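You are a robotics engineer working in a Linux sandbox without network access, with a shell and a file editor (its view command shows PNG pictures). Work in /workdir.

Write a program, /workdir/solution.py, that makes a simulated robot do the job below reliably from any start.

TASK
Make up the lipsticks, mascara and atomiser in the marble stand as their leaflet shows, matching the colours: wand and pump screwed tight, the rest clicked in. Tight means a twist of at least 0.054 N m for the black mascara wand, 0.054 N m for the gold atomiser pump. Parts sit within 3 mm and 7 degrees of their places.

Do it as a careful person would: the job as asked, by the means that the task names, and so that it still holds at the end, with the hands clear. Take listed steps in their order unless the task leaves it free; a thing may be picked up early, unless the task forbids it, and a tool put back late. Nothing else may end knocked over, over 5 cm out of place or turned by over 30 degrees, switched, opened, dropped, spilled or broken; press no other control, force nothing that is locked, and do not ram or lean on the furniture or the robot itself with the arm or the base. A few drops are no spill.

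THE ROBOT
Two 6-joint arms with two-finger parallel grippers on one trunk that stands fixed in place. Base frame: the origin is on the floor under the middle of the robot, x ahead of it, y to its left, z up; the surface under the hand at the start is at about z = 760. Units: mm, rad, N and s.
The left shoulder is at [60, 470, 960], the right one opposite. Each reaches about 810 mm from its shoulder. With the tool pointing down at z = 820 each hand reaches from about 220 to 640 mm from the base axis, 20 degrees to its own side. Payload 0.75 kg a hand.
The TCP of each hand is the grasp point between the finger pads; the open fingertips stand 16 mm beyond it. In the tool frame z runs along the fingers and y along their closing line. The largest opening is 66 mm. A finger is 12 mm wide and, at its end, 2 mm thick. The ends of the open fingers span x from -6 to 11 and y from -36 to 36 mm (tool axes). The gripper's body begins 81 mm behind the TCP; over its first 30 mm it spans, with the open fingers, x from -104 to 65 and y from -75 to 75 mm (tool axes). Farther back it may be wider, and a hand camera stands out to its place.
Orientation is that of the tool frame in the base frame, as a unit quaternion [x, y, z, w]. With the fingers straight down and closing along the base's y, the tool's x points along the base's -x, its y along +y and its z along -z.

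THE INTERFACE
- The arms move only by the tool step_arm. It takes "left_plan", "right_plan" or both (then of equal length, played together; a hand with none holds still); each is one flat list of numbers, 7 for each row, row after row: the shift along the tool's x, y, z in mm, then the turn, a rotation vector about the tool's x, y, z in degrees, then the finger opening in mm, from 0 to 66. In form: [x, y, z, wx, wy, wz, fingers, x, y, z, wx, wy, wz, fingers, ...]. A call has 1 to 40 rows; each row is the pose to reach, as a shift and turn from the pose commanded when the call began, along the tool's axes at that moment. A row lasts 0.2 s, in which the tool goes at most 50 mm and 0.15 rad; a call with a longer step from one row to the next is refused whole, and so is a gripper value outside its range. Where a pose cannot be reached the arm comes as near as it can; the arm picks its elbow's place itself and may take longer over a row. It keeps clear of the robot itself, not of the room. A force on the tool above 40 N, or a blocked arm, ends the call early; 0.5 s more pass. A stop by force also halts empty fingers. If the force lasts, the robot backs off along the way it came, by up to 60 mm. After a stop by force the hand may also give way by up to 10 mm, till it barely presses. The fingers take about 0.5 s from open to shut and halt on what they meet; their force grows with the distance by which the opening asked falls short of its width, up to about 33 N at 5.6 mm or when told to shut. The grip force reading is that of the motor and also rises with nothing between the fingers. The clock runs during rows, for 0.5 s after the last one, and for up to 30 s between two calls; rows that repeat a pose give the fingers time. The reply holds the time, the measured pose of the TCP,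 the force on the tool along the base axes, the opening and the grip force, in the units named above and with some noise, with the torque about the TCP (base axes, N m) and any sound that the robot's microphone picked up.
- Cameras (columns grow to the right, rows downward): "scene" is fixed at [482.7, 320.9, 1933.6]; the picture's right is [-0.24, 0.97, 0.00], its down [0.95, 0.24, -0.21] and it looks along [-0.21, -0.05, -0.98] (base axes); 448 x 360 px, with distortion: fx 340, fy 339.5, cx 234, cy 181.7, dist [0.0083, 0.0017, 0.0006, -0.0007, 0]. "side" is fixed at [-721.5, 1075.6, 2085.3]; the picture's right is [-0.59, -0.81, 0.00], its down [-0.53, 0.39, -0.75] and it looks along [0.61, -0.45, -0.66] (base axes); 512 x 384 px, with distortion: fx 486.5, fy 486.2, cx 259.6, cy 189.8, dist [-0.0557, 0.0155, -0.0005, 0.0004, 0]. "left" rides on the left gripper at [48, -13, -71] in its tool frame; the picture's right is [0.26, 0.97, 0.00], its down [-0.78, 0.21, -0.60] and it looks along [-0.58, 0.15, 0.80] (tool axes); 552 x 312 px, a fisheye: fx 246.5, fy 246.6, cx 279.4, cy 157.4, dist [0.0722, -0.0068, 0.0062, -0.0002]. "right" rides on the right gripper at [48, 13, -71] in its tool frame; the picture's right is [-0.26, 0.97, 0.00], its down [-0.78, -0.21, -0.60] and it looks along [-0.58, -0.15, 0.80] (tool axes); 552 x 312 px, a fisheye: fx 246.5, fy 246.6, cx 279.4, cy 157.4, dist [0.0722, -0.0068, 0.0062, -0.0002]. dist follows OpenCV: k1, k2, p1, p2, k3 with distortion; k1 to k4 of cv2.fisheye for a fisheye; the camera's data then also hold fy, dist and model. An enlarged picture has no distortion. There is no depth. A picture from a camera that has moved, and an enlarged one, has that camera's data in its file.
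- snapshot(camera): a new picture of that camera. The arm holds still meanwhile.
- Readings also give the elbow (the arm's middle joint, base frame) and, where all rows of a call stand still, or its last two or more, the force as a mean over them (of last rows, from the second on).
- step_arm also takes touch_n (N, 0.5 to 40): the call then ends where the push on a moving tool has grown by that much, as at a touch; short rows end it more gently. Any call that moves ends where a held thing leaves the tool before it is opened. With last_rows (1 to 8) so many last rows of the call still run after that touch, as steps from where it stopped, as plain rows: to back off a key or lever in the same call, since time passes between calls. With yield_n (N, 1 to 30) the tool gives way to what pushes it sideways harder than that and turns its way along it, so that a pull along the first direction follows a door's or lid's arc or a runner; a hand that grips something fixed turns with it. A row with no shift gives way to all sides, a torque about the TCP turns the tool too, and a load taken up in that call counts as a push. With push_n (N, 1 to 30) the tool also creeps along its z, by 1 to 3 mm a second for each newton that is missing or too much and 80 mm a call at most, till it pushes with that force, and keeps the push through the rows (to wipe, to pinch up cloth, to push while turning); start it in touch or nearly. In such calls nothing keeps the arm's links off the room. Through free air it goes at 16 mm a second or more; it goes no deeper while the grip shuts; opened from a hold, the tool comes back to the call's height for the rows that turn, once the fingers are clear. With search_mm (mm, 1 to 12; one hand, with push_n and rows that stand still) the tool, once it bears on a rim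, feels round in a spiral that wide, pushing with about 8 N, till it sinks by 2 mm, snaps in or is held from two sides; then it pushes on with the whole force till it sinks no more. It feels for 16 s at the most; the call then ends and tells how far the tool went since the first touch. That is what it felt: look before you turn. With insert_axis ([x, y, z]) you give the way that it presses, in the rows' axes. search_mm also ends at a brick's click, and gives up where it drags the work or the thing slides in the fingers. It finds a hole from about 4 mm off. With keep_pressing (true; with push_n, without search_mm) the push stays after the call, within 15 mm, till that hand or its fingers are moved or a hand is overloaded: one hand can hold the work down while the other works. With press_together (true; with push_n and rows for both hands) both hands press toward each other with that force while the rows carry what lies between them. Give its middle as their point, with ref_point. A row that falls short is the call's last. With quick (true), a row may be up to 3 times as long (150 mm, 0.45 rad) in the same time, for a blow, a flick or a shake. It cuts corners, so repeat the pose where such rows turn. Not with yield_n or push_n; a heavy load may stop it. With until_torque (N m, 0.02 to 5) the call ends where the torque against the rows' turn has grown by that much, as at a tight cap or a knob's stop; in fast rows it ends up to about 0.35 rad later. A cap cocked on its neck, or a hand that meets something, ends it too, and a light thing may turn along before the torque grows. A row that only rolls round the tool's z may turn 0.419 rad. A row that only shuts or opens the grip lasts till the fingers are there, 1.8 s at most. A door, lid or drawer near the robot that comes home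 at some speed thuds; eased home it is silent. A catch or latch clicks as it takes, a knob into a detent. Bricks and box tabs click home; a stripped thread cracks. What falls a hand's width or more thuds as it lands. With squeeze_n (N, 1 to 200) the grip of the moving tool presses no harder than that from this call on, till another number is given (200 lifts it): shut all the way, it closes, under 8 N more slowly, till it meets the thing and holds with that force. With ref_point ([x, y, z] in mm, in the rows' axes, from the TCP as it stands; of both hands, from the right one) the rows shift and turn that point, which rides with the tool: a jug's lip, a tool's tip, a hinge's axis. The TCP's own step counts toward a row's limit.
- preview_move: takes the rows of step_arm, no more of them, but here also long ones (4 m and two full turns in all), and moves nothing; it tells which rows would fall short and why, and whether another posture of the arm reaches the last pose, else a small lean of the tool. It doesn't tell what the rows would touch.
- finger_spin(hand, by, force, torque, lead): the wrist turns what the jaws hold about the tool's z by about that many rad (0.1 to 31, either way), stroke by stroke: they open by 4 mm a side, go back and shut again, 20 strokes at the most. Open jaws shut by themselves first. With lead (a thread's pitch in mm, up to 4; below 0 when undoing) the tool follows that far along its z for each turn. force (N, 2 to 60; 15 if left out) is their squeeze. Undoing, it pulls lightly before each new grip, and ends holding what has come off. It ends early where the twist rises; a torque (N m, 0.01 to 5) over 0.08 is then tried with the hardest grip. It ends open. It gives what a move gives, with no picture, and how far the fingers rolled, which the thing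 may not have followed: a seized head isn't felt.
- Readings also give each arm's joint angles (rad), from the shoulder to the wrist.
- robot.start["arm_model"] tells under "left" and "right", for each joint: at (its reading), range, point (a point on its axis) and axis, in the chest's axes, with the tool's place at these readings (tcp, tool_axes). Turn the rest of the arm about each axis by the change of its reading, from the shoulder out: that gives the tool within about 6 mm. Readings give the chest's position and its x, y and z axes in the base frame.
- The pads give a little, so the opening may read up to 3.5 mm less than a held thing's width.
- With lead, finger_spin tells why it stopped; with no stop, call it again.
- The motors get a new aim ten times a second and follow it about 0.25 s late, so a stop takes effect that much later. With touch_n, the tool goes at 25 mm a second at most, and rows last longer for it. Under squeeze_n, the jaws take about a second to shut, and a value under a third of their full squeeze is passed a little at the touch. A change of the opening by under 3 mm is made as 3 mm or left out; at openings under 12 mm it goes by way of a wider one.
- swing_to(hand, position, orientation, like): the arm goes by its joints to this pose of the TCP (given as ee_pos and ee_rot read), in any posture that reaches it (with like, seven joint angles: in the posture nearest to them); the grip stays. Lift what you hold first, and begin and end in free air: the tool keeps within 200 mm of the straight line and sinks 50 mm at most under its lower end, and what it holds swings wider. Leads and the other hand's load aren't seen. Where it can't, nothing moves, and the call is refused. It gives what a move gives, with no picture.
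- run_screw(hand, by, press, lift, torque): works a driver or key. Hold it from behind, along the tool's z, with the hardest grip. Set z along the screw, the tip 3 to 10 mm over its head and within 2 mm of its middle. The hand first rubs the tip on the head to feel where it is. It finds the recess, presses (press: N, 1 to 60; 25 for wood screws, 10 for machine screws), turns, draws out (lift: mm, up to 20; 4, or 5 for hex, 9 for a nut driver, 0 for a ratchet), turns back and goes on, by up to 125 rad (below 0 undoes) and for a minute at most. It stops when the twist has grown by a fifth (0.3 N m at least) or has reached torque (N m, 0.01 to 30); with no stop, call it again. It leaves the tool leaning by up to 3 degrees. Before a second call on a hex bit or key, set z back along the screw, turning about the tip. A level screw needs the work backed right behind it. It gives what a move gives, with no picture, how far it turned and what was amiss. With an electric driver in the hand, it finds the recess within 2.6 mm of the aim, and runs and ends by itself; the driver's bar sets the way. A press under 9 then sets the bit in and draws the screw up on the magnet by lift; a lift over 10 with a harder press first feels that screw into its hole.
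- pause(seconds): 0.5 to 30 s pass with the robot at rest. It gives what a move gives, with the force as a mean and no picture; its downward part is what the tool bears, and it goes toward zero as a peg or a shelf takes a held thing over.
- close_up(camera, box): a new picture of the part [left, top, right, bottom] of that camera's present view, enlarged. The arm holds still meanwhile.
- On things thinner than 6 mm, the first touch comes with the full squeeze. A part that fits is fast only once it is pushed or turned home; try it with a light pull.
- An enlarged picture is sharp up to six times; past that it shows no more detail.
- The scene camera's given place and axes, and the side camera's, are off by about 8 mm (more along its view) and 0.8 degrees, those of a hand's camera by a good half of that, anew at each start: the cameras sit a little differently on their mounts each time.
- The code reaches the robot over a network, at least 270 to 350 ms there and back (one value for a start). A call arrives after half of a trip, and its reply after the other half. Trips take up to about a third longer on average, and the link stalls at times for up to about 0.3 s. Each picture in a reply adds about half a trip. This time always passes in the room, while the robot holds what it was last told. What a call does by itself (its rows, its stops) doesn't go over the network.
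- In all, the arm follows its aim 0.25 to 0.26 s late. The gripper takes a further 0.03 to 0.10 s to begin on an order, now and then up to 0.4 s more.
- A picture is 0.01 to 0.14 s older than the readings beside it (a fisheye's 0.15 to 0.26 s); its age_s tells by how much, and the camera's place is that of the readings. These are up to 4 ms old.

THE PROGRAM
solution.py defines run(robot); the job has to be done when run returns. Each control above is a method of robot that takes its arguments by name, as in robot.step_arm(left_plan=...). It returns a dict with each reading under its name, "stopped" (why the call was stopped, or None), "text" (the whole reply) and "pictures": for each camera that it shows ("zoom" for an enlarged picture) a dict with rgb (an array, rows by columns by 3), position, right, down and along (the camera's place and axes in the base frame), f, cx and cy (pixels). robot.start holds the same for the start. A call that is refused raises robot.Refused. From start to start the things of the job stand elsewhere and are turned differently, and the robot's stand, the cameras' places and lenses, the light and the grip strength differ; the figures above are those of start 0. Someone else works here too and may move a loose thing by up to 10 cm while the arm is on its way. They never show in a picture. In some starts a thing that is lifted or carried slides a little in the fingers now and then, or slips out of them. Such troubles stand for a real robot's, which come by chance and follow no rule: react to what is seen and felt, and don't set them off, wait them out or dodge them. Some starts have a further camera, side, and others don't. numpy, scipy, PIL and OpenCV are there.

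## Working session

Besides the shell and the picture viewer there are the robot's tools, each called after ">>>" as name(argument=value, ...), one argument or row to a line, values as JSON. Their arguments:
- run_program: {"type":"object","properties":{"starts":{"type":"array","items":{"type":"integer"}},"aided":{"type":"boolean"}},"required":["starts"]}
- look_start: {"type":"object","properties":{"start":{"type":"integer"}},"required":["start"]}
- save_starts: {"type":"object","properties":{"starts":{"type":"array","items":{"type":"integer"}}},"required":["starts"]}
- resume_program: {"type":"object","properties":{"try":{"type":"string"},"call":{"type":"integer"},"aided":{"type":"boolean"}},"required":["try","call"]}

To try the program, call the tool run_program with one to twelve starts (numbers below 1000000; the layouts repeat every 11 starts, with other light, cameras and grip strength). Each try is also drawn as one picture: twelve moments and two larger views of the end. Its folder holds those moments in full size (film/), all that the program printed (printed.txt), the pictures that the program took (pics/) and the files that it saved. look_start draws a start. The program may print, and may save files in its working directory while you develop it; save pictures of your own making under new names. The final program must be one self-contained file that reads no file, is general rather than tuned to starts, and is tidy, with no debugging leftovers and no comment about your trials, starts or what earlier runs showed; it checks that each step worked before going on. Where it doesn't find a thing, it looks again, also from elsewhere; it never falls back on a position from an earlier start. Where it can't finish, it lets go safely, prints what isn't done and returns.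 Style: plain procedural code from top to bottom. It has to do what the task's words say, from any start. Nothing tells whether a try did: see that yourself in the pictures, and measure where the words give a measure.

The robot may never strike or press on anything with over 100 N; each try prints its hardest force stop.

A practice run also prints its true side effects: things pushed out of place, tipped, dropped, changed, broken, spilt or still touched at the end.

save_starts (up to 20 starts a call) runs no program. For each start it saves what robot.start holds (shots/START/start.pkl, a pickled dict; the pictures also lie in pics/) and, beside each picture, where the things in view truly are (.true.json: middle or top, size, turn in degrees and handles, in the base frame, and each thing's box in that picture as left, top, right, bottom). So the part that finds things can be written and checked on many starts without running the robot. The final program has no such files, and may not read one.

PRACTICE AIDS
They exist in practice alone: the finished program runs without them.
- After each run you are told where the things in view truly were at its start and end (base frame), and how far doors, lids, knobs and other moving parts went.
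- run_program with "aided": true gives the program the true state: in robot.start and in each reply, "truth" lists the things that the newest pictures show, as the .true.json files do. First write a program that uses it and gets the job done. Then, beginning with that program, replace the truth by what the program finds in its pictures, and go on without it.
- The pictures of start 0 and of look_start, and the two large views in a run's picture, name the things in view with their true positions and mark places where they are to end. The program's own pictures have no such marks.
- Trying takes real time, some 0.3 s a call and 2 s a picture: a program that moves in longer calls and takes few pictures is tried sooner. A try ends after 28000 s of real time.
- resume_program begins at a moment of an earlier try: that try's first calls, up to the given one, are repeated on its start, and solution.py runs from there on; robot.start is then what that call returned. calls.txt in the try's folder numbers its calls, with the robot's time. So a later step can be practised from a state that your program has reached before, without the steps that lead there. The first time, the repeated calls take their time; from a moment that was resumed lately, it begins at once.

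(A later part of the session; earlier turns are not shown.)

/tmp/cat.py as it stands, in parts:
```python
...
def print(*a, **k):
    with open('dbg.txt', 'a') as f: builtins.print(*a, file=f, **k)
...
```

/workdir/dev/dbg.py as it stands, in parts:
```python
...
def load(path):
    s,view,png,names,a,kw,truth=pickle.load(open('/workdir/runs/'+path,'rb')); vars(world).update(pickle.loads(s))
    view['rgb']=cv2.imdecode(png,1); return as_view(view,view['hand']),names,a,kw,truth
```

```bash
cd /workdir/dev; cat > t34.py <<'EOF'
import pickle,re,glob,sys,numpy as np
np.set_printoptions(suppress=True,precision=3,linewidth=250)
run='/workdir/runs/'+sys.argv[1]; log=pickle.load(open(run+'/log.pkl','rb'))
n0=int(re.findall(r'== MARK round pump call (\d+)',open(run+'/dbg.txt').read())[-1])
for n,k,kw,r in log:
    if n0-4<=n<n0+int(sys.argv[2]) and k=='step_arm': print(n,np.round(kw['left_plan'][-7:],1).tolist(),len(kw['left_plan'])//7,r['left_ee_pos'],r['left_finger_gap'],np.array(r['left_joint angles']),r['left_ft_force'])
EOF
python3 t34.py 037_start52 36; python3 t34.py 039_start74 36
```

```text
813 [-0.3, 0.1, -3.2, 0.0, -1.0, 0.0, 34.8] 2 [517.8, 92.9, 884.5] 35.0 [ 0.698  0.997  0.     0.539 -0.03   1.56   0.002] [8.9, -8.4, 1.1]
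815 [5.6, -1.6, 53.7, 0.0, 1.5, 0.2, 34.8] 8 [517.9, 92.7, 843.2] 35.0 [ 0.698  1.016  0.     0.637 -0.028  1.449  0.003] [1.0, -0.9, 1.8]
816 [-3.4, -1.9, -10.3, 0.1, -1.1, 0.3, 34.8] 3 [518.4, 92.2, 844.9] 35.0 [ 0.698  1.021  0.     0.623 -0.028  1.459  0.003] [-5.9, 4.9, -2.0]
817 [0.0, 0.0, 0.0, 0.0, 0.0, 11.5, 34.8] 1 [518.6, 91.6, 841.7] 35.0 [ 0.698  1.018  0.     0.637 -0.026  1.442 -0.19 ] [9.7, -8.4, -0.2]
818 [0.0, 0.0, 0.0, 0.0, 0.0, 11.5, 34.8] 1 [518.5, 92.3, 841.7] 35.0 [ 0.698  1.018  0.     0.641 -0.028  1.442 -0.387] [7.1, -7.0, -0.9]
819 [0.0, 0.0, 0.0, 0.0, 0.0, 11.5, 34.8] 1 [518.0, 92.5, 841.9] 35.0 [ 0.698  1.018  0.     0.637 -0.026  1.445 -0.59 ] [0.3, -1.7, -0.1]
820 [0.0, 0.0, 0.0, 0.0, 0.0, 11.5, 34.8] 1 [518.4, 92.8, 841.4] 35.0 [ 0.698  1.018  0.     0.642 -0.03   1.44  -0.787] [7.8, -6.4, 1.6]
821 [0.0, 0.0, 0.0, 0.0, 0.0, 11.5, 34.8] 1 [517.4, 91.7, 841.2] 35.0 [ 0.7    1.014  0.     0.648 -0.028  1.438 -0.986] [2.4, -2.8, -0.9]
822 [0.0, 0.0, 0.0, 0.0, 0.0, 11.5, 34.8] 1 [517.2, 92.4, 842.3] 35.0 [ 0.7    1.016  0.     0.642 -0.03   1.445 -1.192] [-4.8, 4.4, -1.0]
823 [0.0, 0.0, 0.0, 0.0, 0.0, -148.5, 34.8] 11 [516.4, 92.5, 840.7] 35.0 [ 0.7    1.014  0.     0.648 -0.026  1.443  1.386] [-5.2, 3.3, -2.2]
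824 [0.0, 0.0, 0.0, 0.0, 0.0, 0.0, 0.0] 1 [517.2, 92.0, 841.5] 19.6 [ 0.7    1.012  0.     0.648 -0.026  1.438  1.395] [-1.0, 0.9, -0.5]
825 [0.0, 0.0, 0.0, 0.0, 0.0, 32.1, 0.0] 3 [517.9, 92.0, 846.0] 19.4 [ 0.7    1.014  0.     0.63  -0.028  1.456  0.838] [-9.0, 9.3, -1.2]
826 [0.0, 0.0, 0.0, 0.0, 0.0, 32.1, 0.0] 3 [517.5, 92.3, 843.2] 19.4 [ 0.7    1.014  0.     0.641 -0.026  1.445  0.283] [-5.4, 2.5, -1.3]
827 [0.0, 0.0, 0.0, 0.0, 0.0, 32.1, 0.0] 3 [517.5, 91.9, 842.9] 19.2 [ 0.7    1.012  0.     0.644 -0.026  1.442 -0.276] [4.4, -4.0, -1.4]
828 [0.0, 0.0, 0.0, 0.0, 0.0, 32.1, 0.0] 3 [516.7, 92.4, 842.6] 19.0 [ 0.7    1.014  0.     0.642 -0.026  1.447 -0.834] [-8.4, 6.4, -1.8]
829 [0.0, 0.0, 0.0, 0.0, 0.0, 32.1, 0.0] 3 [516.5, 92.6, 842.8] 18.8 [ 0.7    1.014  0.     0.642 -0.026  1.449 -1.396] [-4.2, 2.1, -0.8]
830 [0.0, 0.0, 0.0, 0.0, 0.0, 0.0, 30.8] 1 [516.6, 92.9, 841.9] 31.0 [ 0.7    1.012  0.     0.649 -0.026  1.443 -1.403] [6.9, -6.7, 0.8]
831 [0.0, 0.0, 0.0, 0.0, 0.0, -160.6, 30.8] 12 [517.7, 92.5, 843.2] 31.0 [ 0.7    1.014  0.     0.642 -0.028  1.445  1.388] [-6.1, 6.2, -1.8]
832 [0.0, 0.0, 0.0, 0.0, 0.0, 0.0, 0.0] 1 [518.6, 91.9, 845.1] 20.5 [ 0.698  1.012  0.     0.637 -0.028  1.445  1.389] [1.0, -1.8, 0.1]
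833 [0.0, 0.0, 0.0, 0.0, 0.0, 32.1, 0.0] 3 [518.2, 92.4, 844.9] 20.5 [ 0.698  1.014  0.     0.637 -0.028  1.449  0.843] [-3.3, 1.4, -0.1]
834 [0.0, 0.0, 0.0, 0.0, 0.0, 32.1, 0.0] 3 [518.3, 92.4, 844.0] 20.3 [ 0.698  1.009  0.     0.648 -0.028  1.44   0.281] [-0.6, -0.6, 1.6]
835 [0.0, 0.0, 0.0, 0.0, 0.0, 32.1, 0.0] 3 [517.9, 91.7, 845.4] 20.3 [ 0.7    1.011  0.     0.642 -0.026  1.445 -0.274] [-1.6, 0.7, -0.5]
836 [0.0, 0.0, 0.0, 0.0, 0.0, 32.1, 0.0] 3 [516.8, 90.7, 845.1] 20.1 [ 0.702  1.011  0.     0.642 -0.024  1.445 -0.838] [-8.4, 6.1, 0.7]
837 [0.0, 0.0, 0.0, 0.0, 0.0, 32.1, 0.0] 3 [516.3, 91.0, 847.1] 20.3 [ 0.702  1.011  0.     0.635 -0.024  1.456 -1.396] [1.6, -2.9, 2.1]
838 [0.0, 0.0, 0.0, 0.0, 0.0, 0.0, 30.8] 1 [518.4, 90.2, 847.3] 31.4 [ 0.702  1.011  0.     0.635 -0.03   1.445 -1.398] [-1.6, 1.3, 1.0]
839 [0.0, 0.0, 0.0, 0.0, 0.0, -160.3, 30.8] 12 [517.9, 90.5, 845.0] 31.4 [ 0.702  1.011  0.     0.644 -0.028  1.438  1.386] [2.0, -3.1, -0.5]
840 [0.0, 0.0, 0.0, 0.0, 0.0, 0.0, 0.0] 1 [517.6, 90.9, 844.8] 19.6 [ 0.702  1.009  0.     0.646 -0.028  1.438  1.391] [9.3, -8.4, 3.5]
841 [0.0, 0.0, 0.0, 0.0, 0.0, 32.1, 0.0] 3 [516.9, 92.3, 845.2] 19.4 [ 0.7    1.011  0.     0.642 -0.028  1.449  0.84 ] [-8.9, 7.7, -0.2]
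842 [0.0, 0.0, 0.0, 0.0, 0.0, 32.1, 0.0] 3 [517.6, 92.5, 845.3] 19.2 [ 0.7    1.011  0.     0.642 -0.028  1.447  0.279] [-1.9, 1.3, -0.5]
843 [0.0, 0.0, 0.0, 0.0, 0.0, 32.1, 0.0] 3 [518.3, 92.7, 844.5] 18.8 [ 0.698  1.007  0.     0.649 -0.026  1.44  -0.281] [3.6, -2.6, 1.2]
844 [0.0, 0.0, 0.0, 0.0, 0.0, 32.1, 0.0] 3 [516.9, 92.0, 844.8] 18.8 [ 0.698  1.007  0.     0.648 -0.024  1.445 -0.836] [-4.3, 3.2, 0.5]
845 [0.0, 0.0, 0.0, 0.0, 0.0, 32.1, 0.0] 3 [516.9, 92.0, 844.5] 19.2 [ 0.7    1.007  0.     0.651 -0.024  1.442 -1.395] [6.0, -5.2, 1.2]
846 [0.0, 0.0, 0.0, 0.0, 0.0, 0.0, 30.8] 1 [516.5, 92.5, 845.3] 31.2 [ 0.698  1.009  0.     0.644 -0.024  1.449 -1.396] [-8.9, 7.0, -0.5]
847 [0.0, 0.0, 0.0, 0.0, 0.0, -160.2, 30.8] 12 [519.1, 91.8, 846.1] 31.2 [ 0.698  1.007  0.     0.644 -0.028  1.438  1.382] [-1.6, 1.6, -0.5]
848 [0.0, 0.0, 0.0, 0.0, 0.0, 0.0, 0.0] 1 [518.2, 92.5, 847.5] 20.5 [ 0.698  1.007  0.     0.639 -0.028  1.45   1.389] [4.5, -3.7, 3.0]
849 [0.0, 0.0, 0.0, 0.0, 0.0, 32.1, 0.0] 3 [518.3, 92.5, 846.0] 20.5 [ 0.698  1.007  0.     0.648 -0.028  1.442  0.834] [8.6, -7.8, 4.4]
850 [0.0, 0.0, 0.0, 0.0, 0.0, 32.1, 0.0] 3 [517.8, 92.2, 846.9] 20.3 [ 0.698  1.007  0.     0.644 -0.026  1.445  0.276] [-2.2, 1.6, -1.6]
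851 [0.0, 0.0, 0.0, 0.0, 0.0, 32.1, 0.0] 3 [517.8, 91.7, 846.8] 20.3 [ 0.698  1.005  0.     0.646 -0.024  1.443 -0.279] [3.1, -3.4, 1.4]
864 [-1.1, -0.7, -7.4, 0.0, -0.6, 0.1, 35.0] 6 [517.7, 92.4, 883.1] 34.9 [ 0.7    0.998  0.     0.539 -0.033  1.559  0.01 ] [9.8, -6.5, 0.1]
865 [6.5, -1.7, 54.4, 0.0, 1.6, 0.3, 35.0] 8 [516.5, 92.8, 840.6] 34.9 [ 0.702  1.009  0.     0.66  -0.033  1.433  0.01 ] [1.2, -1.2, 5.4]
866 [-0.9, 0.9, -3.7, -0.0, -0.2, -0.1, 35.0] 6 [516.9, 92.7, 843.2] 34.9 [ 0.702  1.011  0.     0.648 -0.031  1.445  0.01 ] [1.1, -1.2, 3.1]
867 [-0.5, 0.9, -1.1, -0.0, -0.3, -0.1, 35.0] 6 [518.0, 93.9, 844.1] 34.9 [ 0.698  1.002  0.     0.663 -0.03   1.431  0.01 ] [0.0, -0.2, 2.5]
868 [-3.2, 2.2, -9.8, 0.1, -1.1, -0.3, 35.0] 3 [517.9, 93.8, 844.3] 34.9 [ 0.698  1.004  0.     0.66  -0.03   1.435  0.01 ] [-7.1, 5.8, -2.0]
869 [0.0, 0.0, 0.0, 0.0, 0.0, 11.5, 35.0] 1 [518.1, 93.7, 844.5] 34.9 [ 0.698  1.002  0.     0.658 -0.03   1.435 -0.182] [-0.7, 1.4, -1.0]
870 [0.0, 0.0, 0.0, 0.0, 0.0, 11.5, 35.0] 1 [518.9, 92.7, 846.8] 34.9 [ 0.698  1.002  0.     0.653 -0.028  1.436 -0.384] [4.0, -2.7, 0.0]
871 [0.0, 0.0, 0.0, 0.0, 0.0, 11.5, 35.0] 1 [519.5, 92.8, 846.8] 34.9 [ 0.698  1.004  0.     0.651 -0.031  1.435 -0.578] [1.1, -0.8, -0.5]
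872 [0.0, 0.0, 0.0, 0.0, 0.0, 11.5, 35.0] 1 [519.5, 92.8, 846.8] 34.9 [ 0.698  1.004  0.     0.651 -0.031  1.435 -0.775] [1.8, -1.0, 1.4]
873 [0.0, 0.0, 0.0, 0.0, 0.0, 11.5, 35.0] 1 [519.2, 92.9, 846.7] 34.9 [ 0.698  1.002  0.     0.653 -0.031  1.436 -0.977] [3.4, -3.4, 0.4]
874 [0.0, 0.0, 0.0, 0.0, 0.0, 11.5, 35.0] 1 [519.2, 92.8, 846.7] 34.9 [ 0.698  1.002  0.     0.653 -0.031  1.435 -1.176] [3.8, -3.6, 1.1]
875 [0.0, 0.0, 0.0, 0.0, 0.0, -147.6, 35.0] 11 [518.7, 92.8, 845.4] 34.9 [ 0.698  1.002  0.     0.656 -0.03   1.431  1.379] [-1.1, 2.1, -0.2]
876 [0.0, 0.0, 0.0, 0.0, 0.0, 0.0, 0.0] 1 [518.2, 93.0, 845.5] 19.8 [ 0.698  1.002  0.     0.658 -0.03   1.433  1.384] [5.6, -4.8, 0.6]
877 [0.0, 0.0, 0.0, 0.0, 0.0, 32.1, 0.0] 3 [519.0, 92.9, 844.9] 19.4 [ 0.698  1.     0.     0.663 -0.031  1.424  0.836] [10.4, -7.8, 1.9]
878 [0.0, 0.0, 0.0, 0.0, 0.0, 32.1, 0.0] 3 [518.3, 92.3, 845.8] 19.3 [ 0.698  1.     0.     0.66  -0.026  1.429  0.276] [6.4, -5.3, 0.4]
879 [0.0, 0.0, 0.0, 0.0, 0.0, 32.1, 0.0] 3 [517.4, 91.9, 844.9] 19.0 [ 0.7    1.     0.     0.663 -0.03   1.428 -0.281] [9.6, -8.5, 2.7]
880 [0.0, 0.0, 0.0, 0.0, 0.0, 32.1, 0.0] 3 [515.9, 91.1, 845.1] 19.0 [ 0.703  1.     0.     0.661 -0.03   1.433 -0.846] [0.4, -1.6, 0.3]
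881 [0.0, 0.0, 0.0, 0.0, 0.0, 32.1, 0.0] 3 [515.7, 91.1, 844.6] 19.0 [ 0.703  0.998  0.     0.667 -0.03   1.428 -1.405] [7.3, -6.8, 1.9]
882 [0.0, 0.0, 0.0, 0.0, 0.0, 0.0, 31.0] 1 [515.9, 91.0, 843.9] 31.0 [ 0.703  0.998  0.     0.67  -0.028  1.422 -1.408] [7.8, -6.5, 0.8]
883 [0.0, 0.0, 0.0, 0.0, 0.0, -160.9, 31.0] 12 [516.0, 90.8, 845.5] 31.0 [ 0.703  1.     0.     0.661 -0.028  1.431  1.386] [-5.9, 5.3, -2.0]
884 [0.0, 0.0, 0.0, 0.0, 0.0, 0.0, 0.0] 1 [516.0, 90.8, 845.6] 19.9 [ 0.703  0.998  0.     0.663 -0.028  1.431  1.395] [-0.2, -1.6, -0.1]
885 [0.0, 0.0, 0.0, 0.0, 0.0, 32.1, 0.0] 3 [515.7, 92.1, 846.6] 19.4 [ 0.703  1.     0.     0.656 -0.03   1.442  0.846] [-7.0, 5.4, 0.7]
886 [0.0, 0.0, 0.0, 0.0, 0.0, 32.1, 0.0] 3 [517.0, 92.1, 846.6] 19.4 [ 0.702  0.998  0.     0.66  -0.031  1.435  0.279] [3.4, -4.0, 2.2]
887 [0.0, 0.0, 0.0, 0.0, 0.0, 32.1, 0.0] 3 [516.6, 92.5, 847.9] 19.2 [ 0.7    1.     0.     0.654 -0.03   1.443 -0.274] [4.1, -3.1, 3.8]
888 [0.0, 0.0, 0.0, 0.0, 0.0, 32.1, 0.0] 3 [517.3, 93.1, 848.5] 19.0 [ 0.698  1.     0.     0.651 -0.028  1.447 -0.836] [-12.5, 9.8, -1.1]
889 [0.0, 0.0, 0.0, 0.0, 0.0, 32.1, 0.0] 3 [519.0, 93.5, 846.9] 19.0 [ 0.698  0.998  0.     0.66  -0.033  1.431 -1.396] [-7.1, 7.0, -1.8]
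890 [0.0, 0.0, 0.0, 0.0, 0.0, 0.0, 31.0] 1 [519.2, 93.5, 846.4] 31.0 [ 0.698  0.997  0.     0.663 -0.033  1.428 -1.398] [6.9, -6.3, 0.8]
891 [0.0, 0.0, 0.0, 0.0, 0.0, -160.3, 31.0] 12 [519.1, 92.8, 849.0] 31.0 [ 0.698  1.     0.     0.651 -0.03   1.438  1.382] [-8.5, 7.9, -0.3]
892 [0.0, 0.0, 0.0, 0.0, 0.0, 0.0, 0.0] 1 [519.4, 92.3, 850.3] 20.2 [ 0.698  1.     0.     0.646 -0.028  1.442  1.388] [2.2, -1.2, 3.1]
893 [0.0, 0.0, 0.0, 0.0, 0.0, 32.1, 0.0] 3 [519.3, 91.8, 850.1] 20.2 [ 0.698  0.995  0.     0.656 -0.028  1.431  0.841] [1.8, -1.9, 4.5]
894 [0.0, 0.0, 0.0, 0.0, 0.0, 32.1, 0.0] 3 [517.9, 91.3, 850.5] 20.0 [ 0.7    0.997  0.     0.649 -0.028  1.44   0.279] [-4.4, 3.5, 0.9]
895 [0.0, 0.0, 0.0, 0.0, 0.0, 32.1, 0.0] 3 [517.0, 90.6, 849.8] 20.0 [ 0.702  0.997  0.     0.651 -0.028  1.442 -0.281] [-12.2, 8.8, -0.8]
896 [0.0, 0.0, 0.0, 0.0, 0.0, 32.1, 0.0] 3 [515.7, 89.4, 849.6] 20.0 [ 0.703  0.997  0.     0.653 -0.026  1.44  -0.836] [-1.0, -1.1, 1.8]
897 [0.0, 0.0, 0.0, 0.0, 0.0, 32.1, 0.0] 3 [515.0, 89.9, 849.3] 20.0 [ 0.703  0.997  0.     0.653 -0.026  1.443 -1.4  ] [-1.3, 0.3, 3.5]
898 [0.0, 0.0, 0.0, 0.0, 0.0, 0.0, 31.0] 1 [515.9, 89.7, 849.1] 31.0 [ 0.703  0.997  0.     0.654 -0.026  1.438 -1.401] [6.9, -5.6, 0.4]
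899 [0.0, 0.0, 0.0, 0.0, 0.0, -160.5, 31.0] 12 [516.3, 89.9, 848.7] 31.0 [ 0.703  0.997  0.     0.656 -0.028  1.436  1.381] [-4.1, 3.9, -0.4]
900 [0.0, 0.0, 0.0, 0.0, 0.0, 0.0, 0.0] 1 [516.5, 90.1, 848.6] 19.9 [ 0.703  0.993  0.     0.663 -0.028  1.431  1.388] [6.8, -6.7, 5.0]
901 [0.0, 0.0, 0.0, 0.0, 0.0, 32.1, 0.0] 3 [515.7, 90.8, 849.3] 19.8 [ 0.703  0.995  0.     0.658 -0.03   1.44   0.843] [-12.7, 9.4, -0.3]
902 [0.0, 0.0, 0.0, 0.0, 0.0, 32.1, 0.0] 3 [515.9, 91.1, 849.4] 19.7 [ 0.703  0.995  0.     0.658 -0.03   1.44   0.286] [-4.8, 3.3, 0.7]
903 [0.0, 0.0, 0.0, 0.0, 0.0, 32.1, 0.0] 3 [517.5, 93.2, 849.0] 19.4 [ 0.698  0.997  0.     0.656 -0.03   1.442 -0.281] [-0.6, 0.3, 3.1]
```

```bash
cd /workdir && cmp solution.py old/final_040.py && echo SAME && wc solution.py && ls && grep -n "open(\|pickle\|truth\|\.save\|imwrite" solution.py | head
```

```text
SAME
 1757 10438 82387 solution.py
dev
logs
old
pics
runs
shots
solution.py
src
start0
```

```bash
cd /workdir && sed -n 1,520p solution.py
```

```text
"""Makes up the lipsticks, the mascara and the atomiser in the marble stand.

The right hand reaches the refill block and the left hand the stand, so each part is passed from one to the other.
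Everything is measured by fitting the outlines of the known shapes to the hand cameras' pictures; one Kalman filter
holds the places of all things together with the errors of the arms' joint readings. Units: mm, rad, N.
"""
from types import SimpleNamespace

import cv2
import numpy as np
from scipy.spatial import ConvexHull
from scipy.spatial.transform import Rotation

# ---------------------------------------------------------------- the things

TABLE_X, TABLE_Z = 210.0, 760.0  # about where the table begins, and its top
HANDS = ('left', 'right')


def tier(half, bottom, top, colour, corner=None, half_y=None, at=(0, 0), dome=0, chamfer=0):
    """An upright prism: a rectangle with rounded corners, or round, and then perhaps with a domed or chamfered top."""
    return SimpleNamespace(half=np.array([half, half_y or half], float), bottom=bottom, top=top, colour=colour,
                           round=corner is None, corner=half if corner is None else corner, at=np.array(at, float),
                           dome=dome, chamfer=chamfer)


def lipstick(colour):
    return {f'{colour} case': [tier(12, 0, 12, colour, corner=0.2), tier(12, 12, 38, colour, corner=3)],
            f'{colour} refill': [tier(8, 0, 42, 'gold', chamfer=0.8), tier(6.2, 42, 60.7, colour, dome=10.7)],
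            f'{colour} cover': [tier(11.5, 0, 43.2, colour, chamfer=1)]}


SHAPES = {
    'block': [tier(112, 0, 13, 'wood', corner=6, half_y=85),
              tier(50, 13, 68, 'wood', corner=0.5, half_y=16, at=(58, 56))],
    'stand': [tier(120, 0, 34, 'marble', corner=8, half_y=32)],
    **lipstick('red'), **lipstick('purple'),
    'barrel': [tier(9.85, 0, 60, 'black', corner=1.5)],
    'neck': [tier(5.8, 0, 8, 'cream'), tier(7.4, 8, 20, 'cream', chamfer=0.5)],
    'wand': [tier(2.2, 0, 17, 'black'), tier(1.5, 17, 48, 'black'), tier(10.5, 48, 90, 'black', chamfer=1)],
    'flask': [tier(14, 0, 52, 'teal', corner=1.5), tier(7.17, 52, 62, 'teal')],
    'pump': [tier(2.0, 0, 44, 'cream'), tier(10.5, 44, 59, 'gold', chamfer=1), tier(6.8, 59, 73, 'cream', chamfer=0.8)],
    'teal cover': [tier(10.55, 0, 22, 'teal', chamfer=1)],
}
BORES = {'red case': (8.3, 38), 'purple case': (8.3, 38), 'barrel': (5.65, 60), 'neck': (5, 20), 'flask': (5.3, 62),
         'red cover': (9.1, 0), 'purple cover': (9.1, 0), 'teal cover': (7.5, 0)}  # the radius and height of each mouth
FIXTURES = ('block', 'stand')
POCKETS = {'red cover': (-87, -60, 5), 'purple refill': (-29, -60, 5), 'red case': (29, -60, 5), 'neck': (87, -60, 5),
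           'purple cover': (-87, -2, 5), 'red refill': (-29, -2, 5), 'teal cover': (29, -2, 5), 'flask': (87, -2, 5),
           'purple case': (-87, 56, 5), 'barrel': (-29, 56, 5), 'wand': (29, 56, 20), 'pump': (87, 56, 24)}
SOCKETS = {'red': (-90, 12.4), 'purple': (-30, 12.4), 'black': (30, 10.4), 'teal': (90, 14.4)}  # place, half width
DOT_Y, DOT_RADIUS = -23, 4.9

# ---------------------------------------------------------------- the robot

MOUNTS = {'left': ((48, -12.6, -71.45), (-0.54396, -0.41853, 1.2637)),  # the cameras in their tool frames
          'right': ((48, 12.6, -71.45), (-0.44845, -0.58215, 1.75987))}
PICTURE_SIZE = (552, 312)
JOINTS = [0, 1, 3, 4, 5, 6]  # the third reading belongs to no joint
FRICTION = np.array([.0035, .0125, .0055, .0012, .0012, .004])  # about how far each joint trails its command
STIFFNESS = np.array([43, 265, 227, 78, 37, 10.4]) * 1000  # N mm for each rad by which the command leads
SAG = np.array([0, .021, .005, 0, .002, 0])
OFFSET_SPREAD = np.array([.015, .02, .025, .03, .04, .03])  # the joints' true angles less their readings
PLAY_SPREAD = np.array([.0008, .001, .001, .003, .003, .003])  # the part of that which changes with each move
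ELBOW_BENT, ELBOW_LEAST = 0.65, 0.45  # a straight arm moves roughly: the bend planned for, and the least allowed
TIP_Z = 15.0
PAD = np.array([2.5, 0, TIP_Z - 6])  # the point between the pads that is put on a part's axis
WIDEST = 66.0
AMPLE, NARROW = 14, 6  # by how much the fingers open wider than a part, as a rule and in a tight place
PLINTH_X, PLINTH_Z = 200.0, 838.0  # the front and the top of what the robot stands on

# The filter keeps six error terms for each of these.
SLOTS = {name: slice(6 * i, 6 * i + 6) for i, name in enumerate([*HANDS, 'left play', 'right play', *SHAPES])}
TERMS = 6 * len(SLOTS)

world = SimpleNamespace()


class Trouble(Exception):
    """A step that could not be done."""


# ---------------------------------------------------------------- geometry

def rigid(shift=(0, 0, 0), turn=(0, 0, 0)):
    pose = np.eye(4)
    pose[:3, :3] = cv2.Rodrigues(np.array(turn, float))[0]
    pose[:3, 3] = shift
    return pose


def upright(place, yaw=0.0):
    return rigid(place, (0, 0, yaw))


def inverse(pose):
    result = np.eye(4)
    result[:3, :3] = pose[:3, :3].T
    result[:3, 3] = -pose[:3, :3].T @ pose[:3, 3]
    return result


def carry(pose, points):
    return np.asarray(points, float) @ pose[:3, :3].T + pose[:3, 3]


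def turn_of(matrix):
    return Rotation.from_matrix(matrix[:3, :3]).as_rotvec()


def yaw_of(pose):
    return np.arctan2(pose[1, 0] - pose[0, 1], pose[0, 0] + pose[1, 1])


def lean_of(pose):
    return np.arccos(np.clip(pose[2, 2], -1, 1))


def difference(goal, pose):
    """The shift and the turn, in base axes, that lead from pose to goal."""
    return np.r_[goal[:3, 3] - pose[:3, 3], turn_of(goal[:3, :3] @ pose[:3, :3].T)]


def raised(pose, height):
    return rigid((0, 0, height)) @ pose


def direction(heading):
    return np.array([np.cos(heading), np.sin(heading), 0])


def pointing(place, yaw=0.0, tilt=0.0):
    """A tool pose with the fingers down, leaning by tilt toward the direction yaw, the camera behind them."""
    return upright(place, yaw) @ rigid(turn=(0, np.pi - tilt, 0))


def forward(hand, angles):
    """The tool's pose at these joint angles, and each joint's twist about the base's origin."""
    arm = world.arms[hand]
    chain, twists = np.eye(4), np.zeros((6, 6))
    for j in range(6):
        axis, point = chain[:3, :3] @ arm.axes[j], carry(chain, arm.points[j])
        twists[:, j] = np.r_[np.cross(point, axis), axis]
        link = rigid(turn=arm.axes[j] * (angles[j] - arm.zero[j]))
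        link[:3, 3] = arm.points[j] - link[:3, :3] @ arm.points[j]
        chain = chain @ link
    return chain @ arm.tool, twists


def about(point, twists):
    """The same twists, giving the motion of this point."""
    return np.vstack([twists[:3] + np.cross(twists[3:].T, point).T, twists[3:]])


def solve_joints(hand, goal, angles):
    """The joint angles near the given ones that bring the tool nearest to goal, and by how much they miss it."""
    angles, weights = np.array(angles), np.array([1, 1, 1, 200, 200, 200])
    for _ in range(40):
        pose, twists = forward(hand, angles)
        error, rows = difference(goal, pose) * weights, about(pose[:3, 3], twists) * weights[:, None]
        step = np.linalg.solve(rows.T @ rows + 4 * np.eye(6), rows.T @ error)
        angles += step * min(1, 0.3 / (np.abs(step).max() + 1e-12))
        if np.abs(step).max() < 1e-5:
            break
    return angles, np.linalg.norm(error)


# ---------------------------------------------------------------- what is believed to be where

def true_angles(hand):
    arm = world.arms[hand]
    return arm.angles + arm.offsets + arm.play


def frame(name):
    """The pose of a hand or a thing, and the twist that each of the filter's terms gives it."""
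    twists = np.zeros((6, TERMS))
    if name == 'table':
        return rigid((0, 0, TABLE_Z)), twists
    if name in HANDS:
        pose, joint_twists = forward(name, true_angles(name))
        twists[:, SLOTS[name]] = twists[:, SLOTS[name + ' play']] = joint_twists
        return pose, twists
    holder, local = world.places[name]
    pose, twists = frame(holder)
    pose = pose @ local
    axes = pose[:3, :3]
    twists[:, SLOTS[name]] = np.block([[axes, np.cross(pose[:3, 3], axes.T).T], [np.zeros((3, 3)), axes]])
    return pose, twists


def pose_of(name):
    return frame(name)[0]


def length_of(name):
    return SHAPES[name][-1].top


def girth_of(name):
    return max(prism.half[0] for prism in SHAPES[name])


def middle_of(name):
    return carry(pose_of(name), (0, 0, length_of(name) / 2))


def ends_of(name, pose):
    return carry(pose, [(0, 0, 0), (0, 0, length_of(name))])


def heights_of(name):
    """The heights of a thing's lowest and highest point."""
    pose = pose_of(name)
    return np.sort(ends_of(name, pose)[:, 2]) + np.array([-1, 1]) * girth_of(name) * np.sin(lean_of(pose))


def doubt(name, spread, pivot=0.0):
    """Allows that a pose has changed by about spread, turning about the height pivot on its axis."""
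    lever = np.eye(6)
    lever[0, 4], lever[1, 3] = -pivot, pivot
    world.cov[SLOTS[name], SLOTS[name]] += lever @ np.diag(np.square(spread)) @ lever.T


def loosen(name, shift, turn):
    """Allows that a thing, standing or lying, has slid and turned on the table by about so much."""
    east, north, up = pose_of(name)[:3, :3]
    modes = np.array([[*east * shift, 0, 0, 0], [*north * shift, 0, 0, 0],
                      [*np.cross((0, 0, length_of(name) / 2), up) * turn, *up * turn]])
    world.cov[SLOTS[name], SLOTS[name]] += modes.T @ modes


def put(name, holder, local, spread, pivot=0.0):
    world.places[name] = (holder, local)
    world.cov[SLOTS[name], :] = world.cov[:, SLOTS[name]] = 0
    doubt(name, spread, pivot)


def holder_of(name):
    return world.places[name][0]


def correct(terms):
    for hand, arm in world.arms.items():
        arm.offsets = arm.offsets + terms[SLOTS[hand]]
        arm.play = arm.play + terms[SLOTS[hand + ' play']]
    for name, (holder, local) in world.places.items():
        world.places[name] = (holder, local @ rigid(*terms[SLOTS[name]].reshape(2, 3)))


def remember():
    joints = {hand: (arm.angles, arm.offsets, arm.play, arm.gap) for hand, arm in world.arms.items()}
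    return dict(world.places), world.cov.copy(), joints


def recall(belief):
    world.places, world.cov = dict(belief[0]), belief[1].copy()
    for hand, arm in world.arms.items():
        arm.angles, arm.offsets, arm.play, arm.gap = belief[2][hand]


def best_of(tries):
    return max(tries, key=lambda tried: tried[0])


def group(name):
    """A thing and all that it holds."""
    return [name] + [part for child, (holder, _) in world.places.items() if holder == name for part in group(child)]


# ---------------------------------------------------------------- outlines and solids
# An outline is an array with a row for each point: its place, then the direction of the edge there.

def line(start, end, count):
    start, end = np.array(start, float), np.array(end, float)
    along = (np.arange(count)[:, None] + 0.5) / count
    return np.hstack([start + (end - start) * along, np.tile((end - start) / np.linalg.norm(end - start), (count, 1))])


def circle(centre, radius, z, least=16):
    angles = np.linspace(0, 2 * np.pi, max(least, int(3 * radius)), endpoint=False)
    cos, sin = np.cos(angles), np.sin(angles)
    return np.column_stack([centre[0] + radius * cos, centre[1] + radius * sin, z + 0 * cos, -sin, cos, 0 * cos])


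def rectangle(centre, half, z, corner):
    sides = []
    for along, across in ((0, 1), (1, 0)):
        run, out = np.eye(3)[along] * (half[along] - corner - 0.5), np.eye(3)[across] * half[across]
        count = int(2 * np.sqrt(half[along]))
        sides += [line(np.r_[centre, z] + side - run, np.r_[centre, z] + side + run, count + count // 2)
                  for side in (out, -out)]
    return np.vstack(sides)


def silhouette(prism, eye):
    angles = (np.arange(4)[:, None] + np.linspace(0, 1, 13)) * np.pi / 2
    corners = np.array([[1, 1], [-1, 1], [-1, -1], [1, -1]])[:, None] * (prism.half - prism.corner)
    around = (corners + prism.corner * np.stack([np.cos(angles), np.sin(angles)], -1)).reshape(-1, 2) + prism.at
    ahead, rays = prism.at - eye[:2], around - eye[:2]
    bearing = np.arctan2(ahead[0] * rays[:, 1] - ahead[1] * rays[:, 0], rays @ ahead)
    top = prism.top - prism.dome - prism.chamfer
    count = int(np.clip((top - prism.bottom) / 2.5, 3, 14))
    return np.vstack([line((*around[i], prism.bottom + 1), (*around[i], top - 1), count)
                      for i in (bearing.argmin(), bearing.argmax())])


def dome_silhouette(prism, eye):
    """A dome is half of a stretched ball, and a ball's silhouette is a circle."""
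    centre, stretch = np.array([0, 0, prism.top - prism.dome]), np.array([*prism.half, prism.dome])
    sight = (eye - centre) / stretch
    turn = Rotation.align_vectors([sight], [(0, 0, 1)])[0].as_matrix()
    near = 1 / max(np.linalg.norm(sight), 1.1)
    ring = (circle((0, 0), np.sqrt(1 - near ** 2), near, 28).reshape(-1, 3) @ turn.T * stretch).reshape(-1, 6)
    return ring[ring[:, 2] > 0] + np.r_[centre, 0, 0, 0]


def outline(name, eye):
    """The edges of a thing in its own frame, for an eye at that place."""
    pieces = []
    for prism in SHAPES[name]:
        if prism.round:
            radius, shoulder = prism.half[0], prism.top - prism.chamfer
            pieces.append(circle(prism.at, radius, prism.bottom))
            pieces.append(dome_silhouette(prism, eye) if prism.dome else circle(prism.at, radius, shoulder))
            if prism.chamfer:
                pieces.append(circle(prism.at, radius - prism.chamfer, prism.top))
        else:
            ends = [prism.top] if name in FIXTURES else [prism.bottom, prism.top]
            pieces += [rectangle(prism.at, prism.half, z, prism.corner) for z in ends]
        if prism.bottom > 0 or name not in FIXTURES:
            pieces.append(silhouette(prism, eye))
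    top = length_of(name)
    if name in BORES:
        pieces.append(circle((0, 0), *BORES[name]))
    if name == 'stand':
        for x, half in SOCKETS.values():
            pieces += [rectangle((x, 0), (half, half), top, 1), circle((x, DOT_Y), DOT_RADIUS, top)]
    return np.vstack(pieces)


def planes(prism):
    """The half spaces that bound a prism, a little inside its faces."""
    angles = np.arange(16) * np.pi / 8
    normals = np.column_stack([np.cos(angles), np.sin(angles)])
    reach = np.abs(normals) @ (prism.half - prism.corner) + 0.98 * prism.corner + normals @ prism.at - 0.25
    return np.vstack([np.column_stack([normals, np.zeros(16), -reach]),
                      [0, 0, 1, 0.25 + prism.dome + prism.chamfer - prism.top], [0, 0, -1, 0.25 + prism.bottom]])


def gripper_pieces(gap):
    """The gripper as frustums along its z: (x from, x to, y from, y to, z) at each end. The fingers come first."""
    finger = [((-1.2, 9, 0, 2.1, TIP_Z), (-18, 18, 4.5, 21.5, -30)), ((-18, 18, 4.5, 21.5, -30), (-28, 28, 4, 25, -38)),
              ((-28, 28, 4, 25, -38), (-28, 28, 5, 25, -80))]
    pieces = [[(x0, x1, side * (gap / 2 + y0), side * (gap / 2 + y1), z) for x0, x1, y0, y1, z in piece]
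              for piece in finger for side in (1, -1)]
    boxes = [(-30, 30, -75, 75, -70, -105), (-45, 20, -40, 40, -105, -200), (-125, -45, -22, 22, -90, -150),
             (36, 65, -28, 28, -58, -86)]
    return pieces + [[(*box[:4], box[4]), (*box[:4], box[5])] for box in boxes]


def finger_solids(gap):
    solids = []
    for piece in gripper_pieces(gap)[:6]:
        corners = [(x, y, z) for x0, x1, y0, y1, z in piece for x in (x0, x1) for y in (y0, y1)]
        solids.append(np.unique(ConvexHull(corners).equations.round(6), axis=0) - [0, 0, 0, 1.2])
    return solids


def finger_outline(gap):
    """The edges of the two fingers that the hand's own camera sees sharply."""
    y = gap / 2 - 0.06
    return np.vstack([line(np.multiply(start, (1, side, 1)), np.multiply(end, (1, side, 1)), count)
                      for side in (1, -1) for start, end, count in (
                          ((7.59, y, 15.04), (-0.2, y, 15.04), 10),
                          ((-1.72, y + 0.15, 13.54), (-15.73, y + 4.03, -24.96), 20),
                          ((8.8, y + 2.62, 13.84), (15.0, y + 15.96, -16.96), 20))])


def hidden(eye, points, solids):
    """Which of the points lie behind or in one of the convex solids."""
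    result = np.zeros(len(points), bool)
    for solid in solids:
        start, slope = solid[:, :3] @ eye + solid[:, 3], (points - eye) @ solid[:, :3].T
        crossing = -start / np.where(np.abs(slope) < 1e-9, 1e-9, slope)
        enters, leaves = np.where(slope <= -1e-9, crossing, 0).max(1), np.where(slope > -1e-9, crossing, 1).min(1)
        result |= enters < leaves.clip(None, 1)
    return result


def distance_to(name, points):
    """How far the points, given in the base frame, lie outside a thing."""
    local = carry(inverse(pose_of(name)), points)
    distances = []
    for prism in SHAPES[name]:
        beyond = np.abs(local[:, :2] - prism.at) - (prism.half - prism.corner)
        aside = np.linalg.norm(beyond.clip(0), axis=1) - prism.corner
        distances.append(np.maximum(aside, np.maximum(local[:, 2] - prism.top, prism.bottom - local[:, 2])))
    return np.min(distances, axis=0)


def room_about(name, pose):
    """How far the axis of a part in this pose is from the block and the stand."""
    return min(distance_to(fixture, np.linspace(*ends_of(name, pose), 5)).min() for fixture in FIXTURES)


def runs_through(name):
    """Tells whether a part, where it is believed to be, would pass through something else."""
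    axis = np.linspace(*ends_of(name, pose_of(name)), 9)[2:-2]
    return any(distance_to(other, axis).min() < 2 for other in world.places if other != name)


def ground_under(places):
    """For each place, the height of what is under it: the table, the block or the stand."""
    low = np.column_stack([np.asarray(places)[:, :2], np.full(len(places), TABLE_Z + 5)])
    return TABLE_Z + np.max([SHAPES[name][0].top * (distance_to(name, low) <= 0) for name in FIXTURES], axis=0)


def clearance(tool, gap, ignore):
    """The room that the gripper has at this pose. The body's counts half, as its shape is known less well."""
    steps = np.linspace(0, 1, 7)
    pieces = []
    for near, far in np.array(gripper_pieces(gap), float):
        slices = near + (far - near) * steps[:, None]
        pieces.append([(x0 + (x1 - x0) * a, y0 + (y1 - y0) * b, z) for x0, x1, y0, y1, z in slices
                       for a in steps for b in np.linspace(0, 1, 2 + int(abs(y1 - y0) / 10))])
    points = carry(tool, np.vstack(pieces))
    furniture = [points[:, 2] - TABLE_Z, np.maximum(points[:, 0] - PLINTH_X, points[:, 2] - PLINTH_Z)]
    room = np.min(furniture + [distance_to(name, points) for name in world.places if name not in ignore], axis=0)
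    room[sum(map(len, pieces[:2])):] /= 2
    return room.min()


# ---------------------------------------------------------------- fitting outlines to a picture

def project(view, points):
    """The pixels of points given in the camera's frame."""
    x, y, z = np.moveaxis(points, -1, 0)
    if view.get('model') == 'fisheye':
        radius = np.hypot(x, y) + 1e-9
        angle = np.arctan2(radius, z)
        scale = angle * np.polyval([*view['dist'][3::-1], 1], angle ** 2) / radius
    else:
        scale = 1 / np.maximum(z, 1e-3)
    return np.stack([view['cx'] + view['f'] * x * scale, view['cy'] + view.get('fy', view['f']) * y * scale], -1)


def in_picture(view, pixels, margin=3):
    height, width = view['rgb'].shape[:2]
    return np.all((pixels > margin) & (pixels < np.array([width, height]) - 1 - margin), axis=-1)


def sample(image, pixels):
    pixels = pixels.astype(np.float32)
    return cv2.remap(image, pixels[..., 0], pixels[..., 1], cv2.INTER_LINEAR, borderMode=cv2.BORDER_REPLICATE)


def camera_of(hand):
    return pose_of(hand) @ world.arms[hand].mount


def edge_pixels(view, points, directions):
    """For edge points in the camera's frame: their pixels, the edges' normals there, and the pixels' derivatives."""
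    pixels = project(view, points)
    slopes = np.stack([(project(view, points + 0.01 * step) - pixels) / 0.01 for step in np.eye(3)], -1)
    tangents = np.einsum('nij,nj->ni', slopes, directions)
    normals = tangents[:, ::-1] * [1, -1] / (np.linalg.norm(tangents, axis=1, keepdims=True) + 1e-12)
    return pixels, normals, slopes


def blocked(view, points):
    """Which of the points, given in the base frame, are hidden from the camera by a thing or a finger."""
    eye = camera_of(view['hand'])[:3, 3]
    solids = {name: [planes(prism) for prism in SHAPES[name]] for name in world.places}
    solids.update({hand: finger_solids(arm.gap) for hand, arm in world.arms.items()})
    result = np.zeros(len(points), bool)
    for name, pieces in solids.items():
        local = inverse(pose_of(name))
        result |= hidden(carry(local, eye), carry(local, points), pieces)
    return result


def expected_edges(view, names):
    """The edge points of these things that the view should show, and how they move with the filter's terms."""
    tool, tool_twists = frame(view['hand'])
    camera = tool @ world.arms[view['hand']].mount
    frames = [frame(name) for name in names]
    outlines = [outline(name, carry(inverse(pose), camera[:3, 3])) for name, (pose, _) in zip(names, frames)]
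    owners = np.repeat(np.arange(len(names)), [len(edges) for edges in outlines])
    points = np.vstack([carry(pose, edges[:, :3]) for edges, (pose, _) in zip(outlines, frames)])
    directions = np.vstack([edges[:, 3:] @ pose[:3, :3].T for edges, (pose, _) in zip(outlines, frames)])
    pixels, normals, slopes = edge_pixels(view, carry(inverse(camera), points), directions @ camera[:3, :3])
    seen = in_picture(view, pixels)
    seen[seen] = ~blocked(view, points[seen])
    slopes = slopes[seen] @ camera[:3, :3].T
    by_twist = np.concatenate([slopes, np.cross(points[seen, None], slopes)], axis=2)
    moves = by_twist @ np.array([twists - tool_twists for _, twists in frames])[owners[seen]]
    return SimpleNamespace(pixels=pixels[seen], normals=normals[seen], moves=moves, owners=owners[seen])


def find_edges(view, pixels, normals, reach):
    """How far along each normal the nearest strong edge lies, and how strong it is."""
    steps = np.arange(-reach - 1, reach + 1.01, 0.5)
    along = normals[:, ::-1] * [1, -1]
    profile = sum(sample(view['smooth'], (pixels + k * along)[:, None] + steps[:, None] * normals[:, None])
                  for k in (-1, 0, 1)) / 3
    slope = np.linalg.norm(profile[:, 2:] - profile[:, :-2], axis=2)
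    peaks = slope[:, 1:-1] * (slope[:, 1:-1] >= slope[:, :-2]) * (slope[:, 1:-1] > slope[:, 2:])
    best = (peaks * np.exp(-0.7 * (steps[2:-2] / reach) ** 2)).argmax(1)
    before, peak, after = (slope[np.arange(len(best)), best + k] for k in range(3))
    refined = 0.25 * (before - after) / np.minimum(before - 2 * peak + after, -1e-6)
    return steps[best + 2] + refined.clip(-0.5, 0.5), np.where(peaks.max(1) > 0, peak, 0)


def grain_of(view):
    """At each pixel, the doubled direction of the edge there, as long as the edge is clear, up to 1."""
    dx, dy = (cv2.Sobel(cv2.GaussianBlur(view['smooth'], (0, 0), 0.8), -1, *order) / 8 for order in ((1, 0), (0, 1)))
    return np.dstack([(dx * dx - dy * dy).sum(2), 2 * (dx * dy).sum(2)]) / ((dx * dx + dy * dy).sum(2) + 15)[..., None]
```

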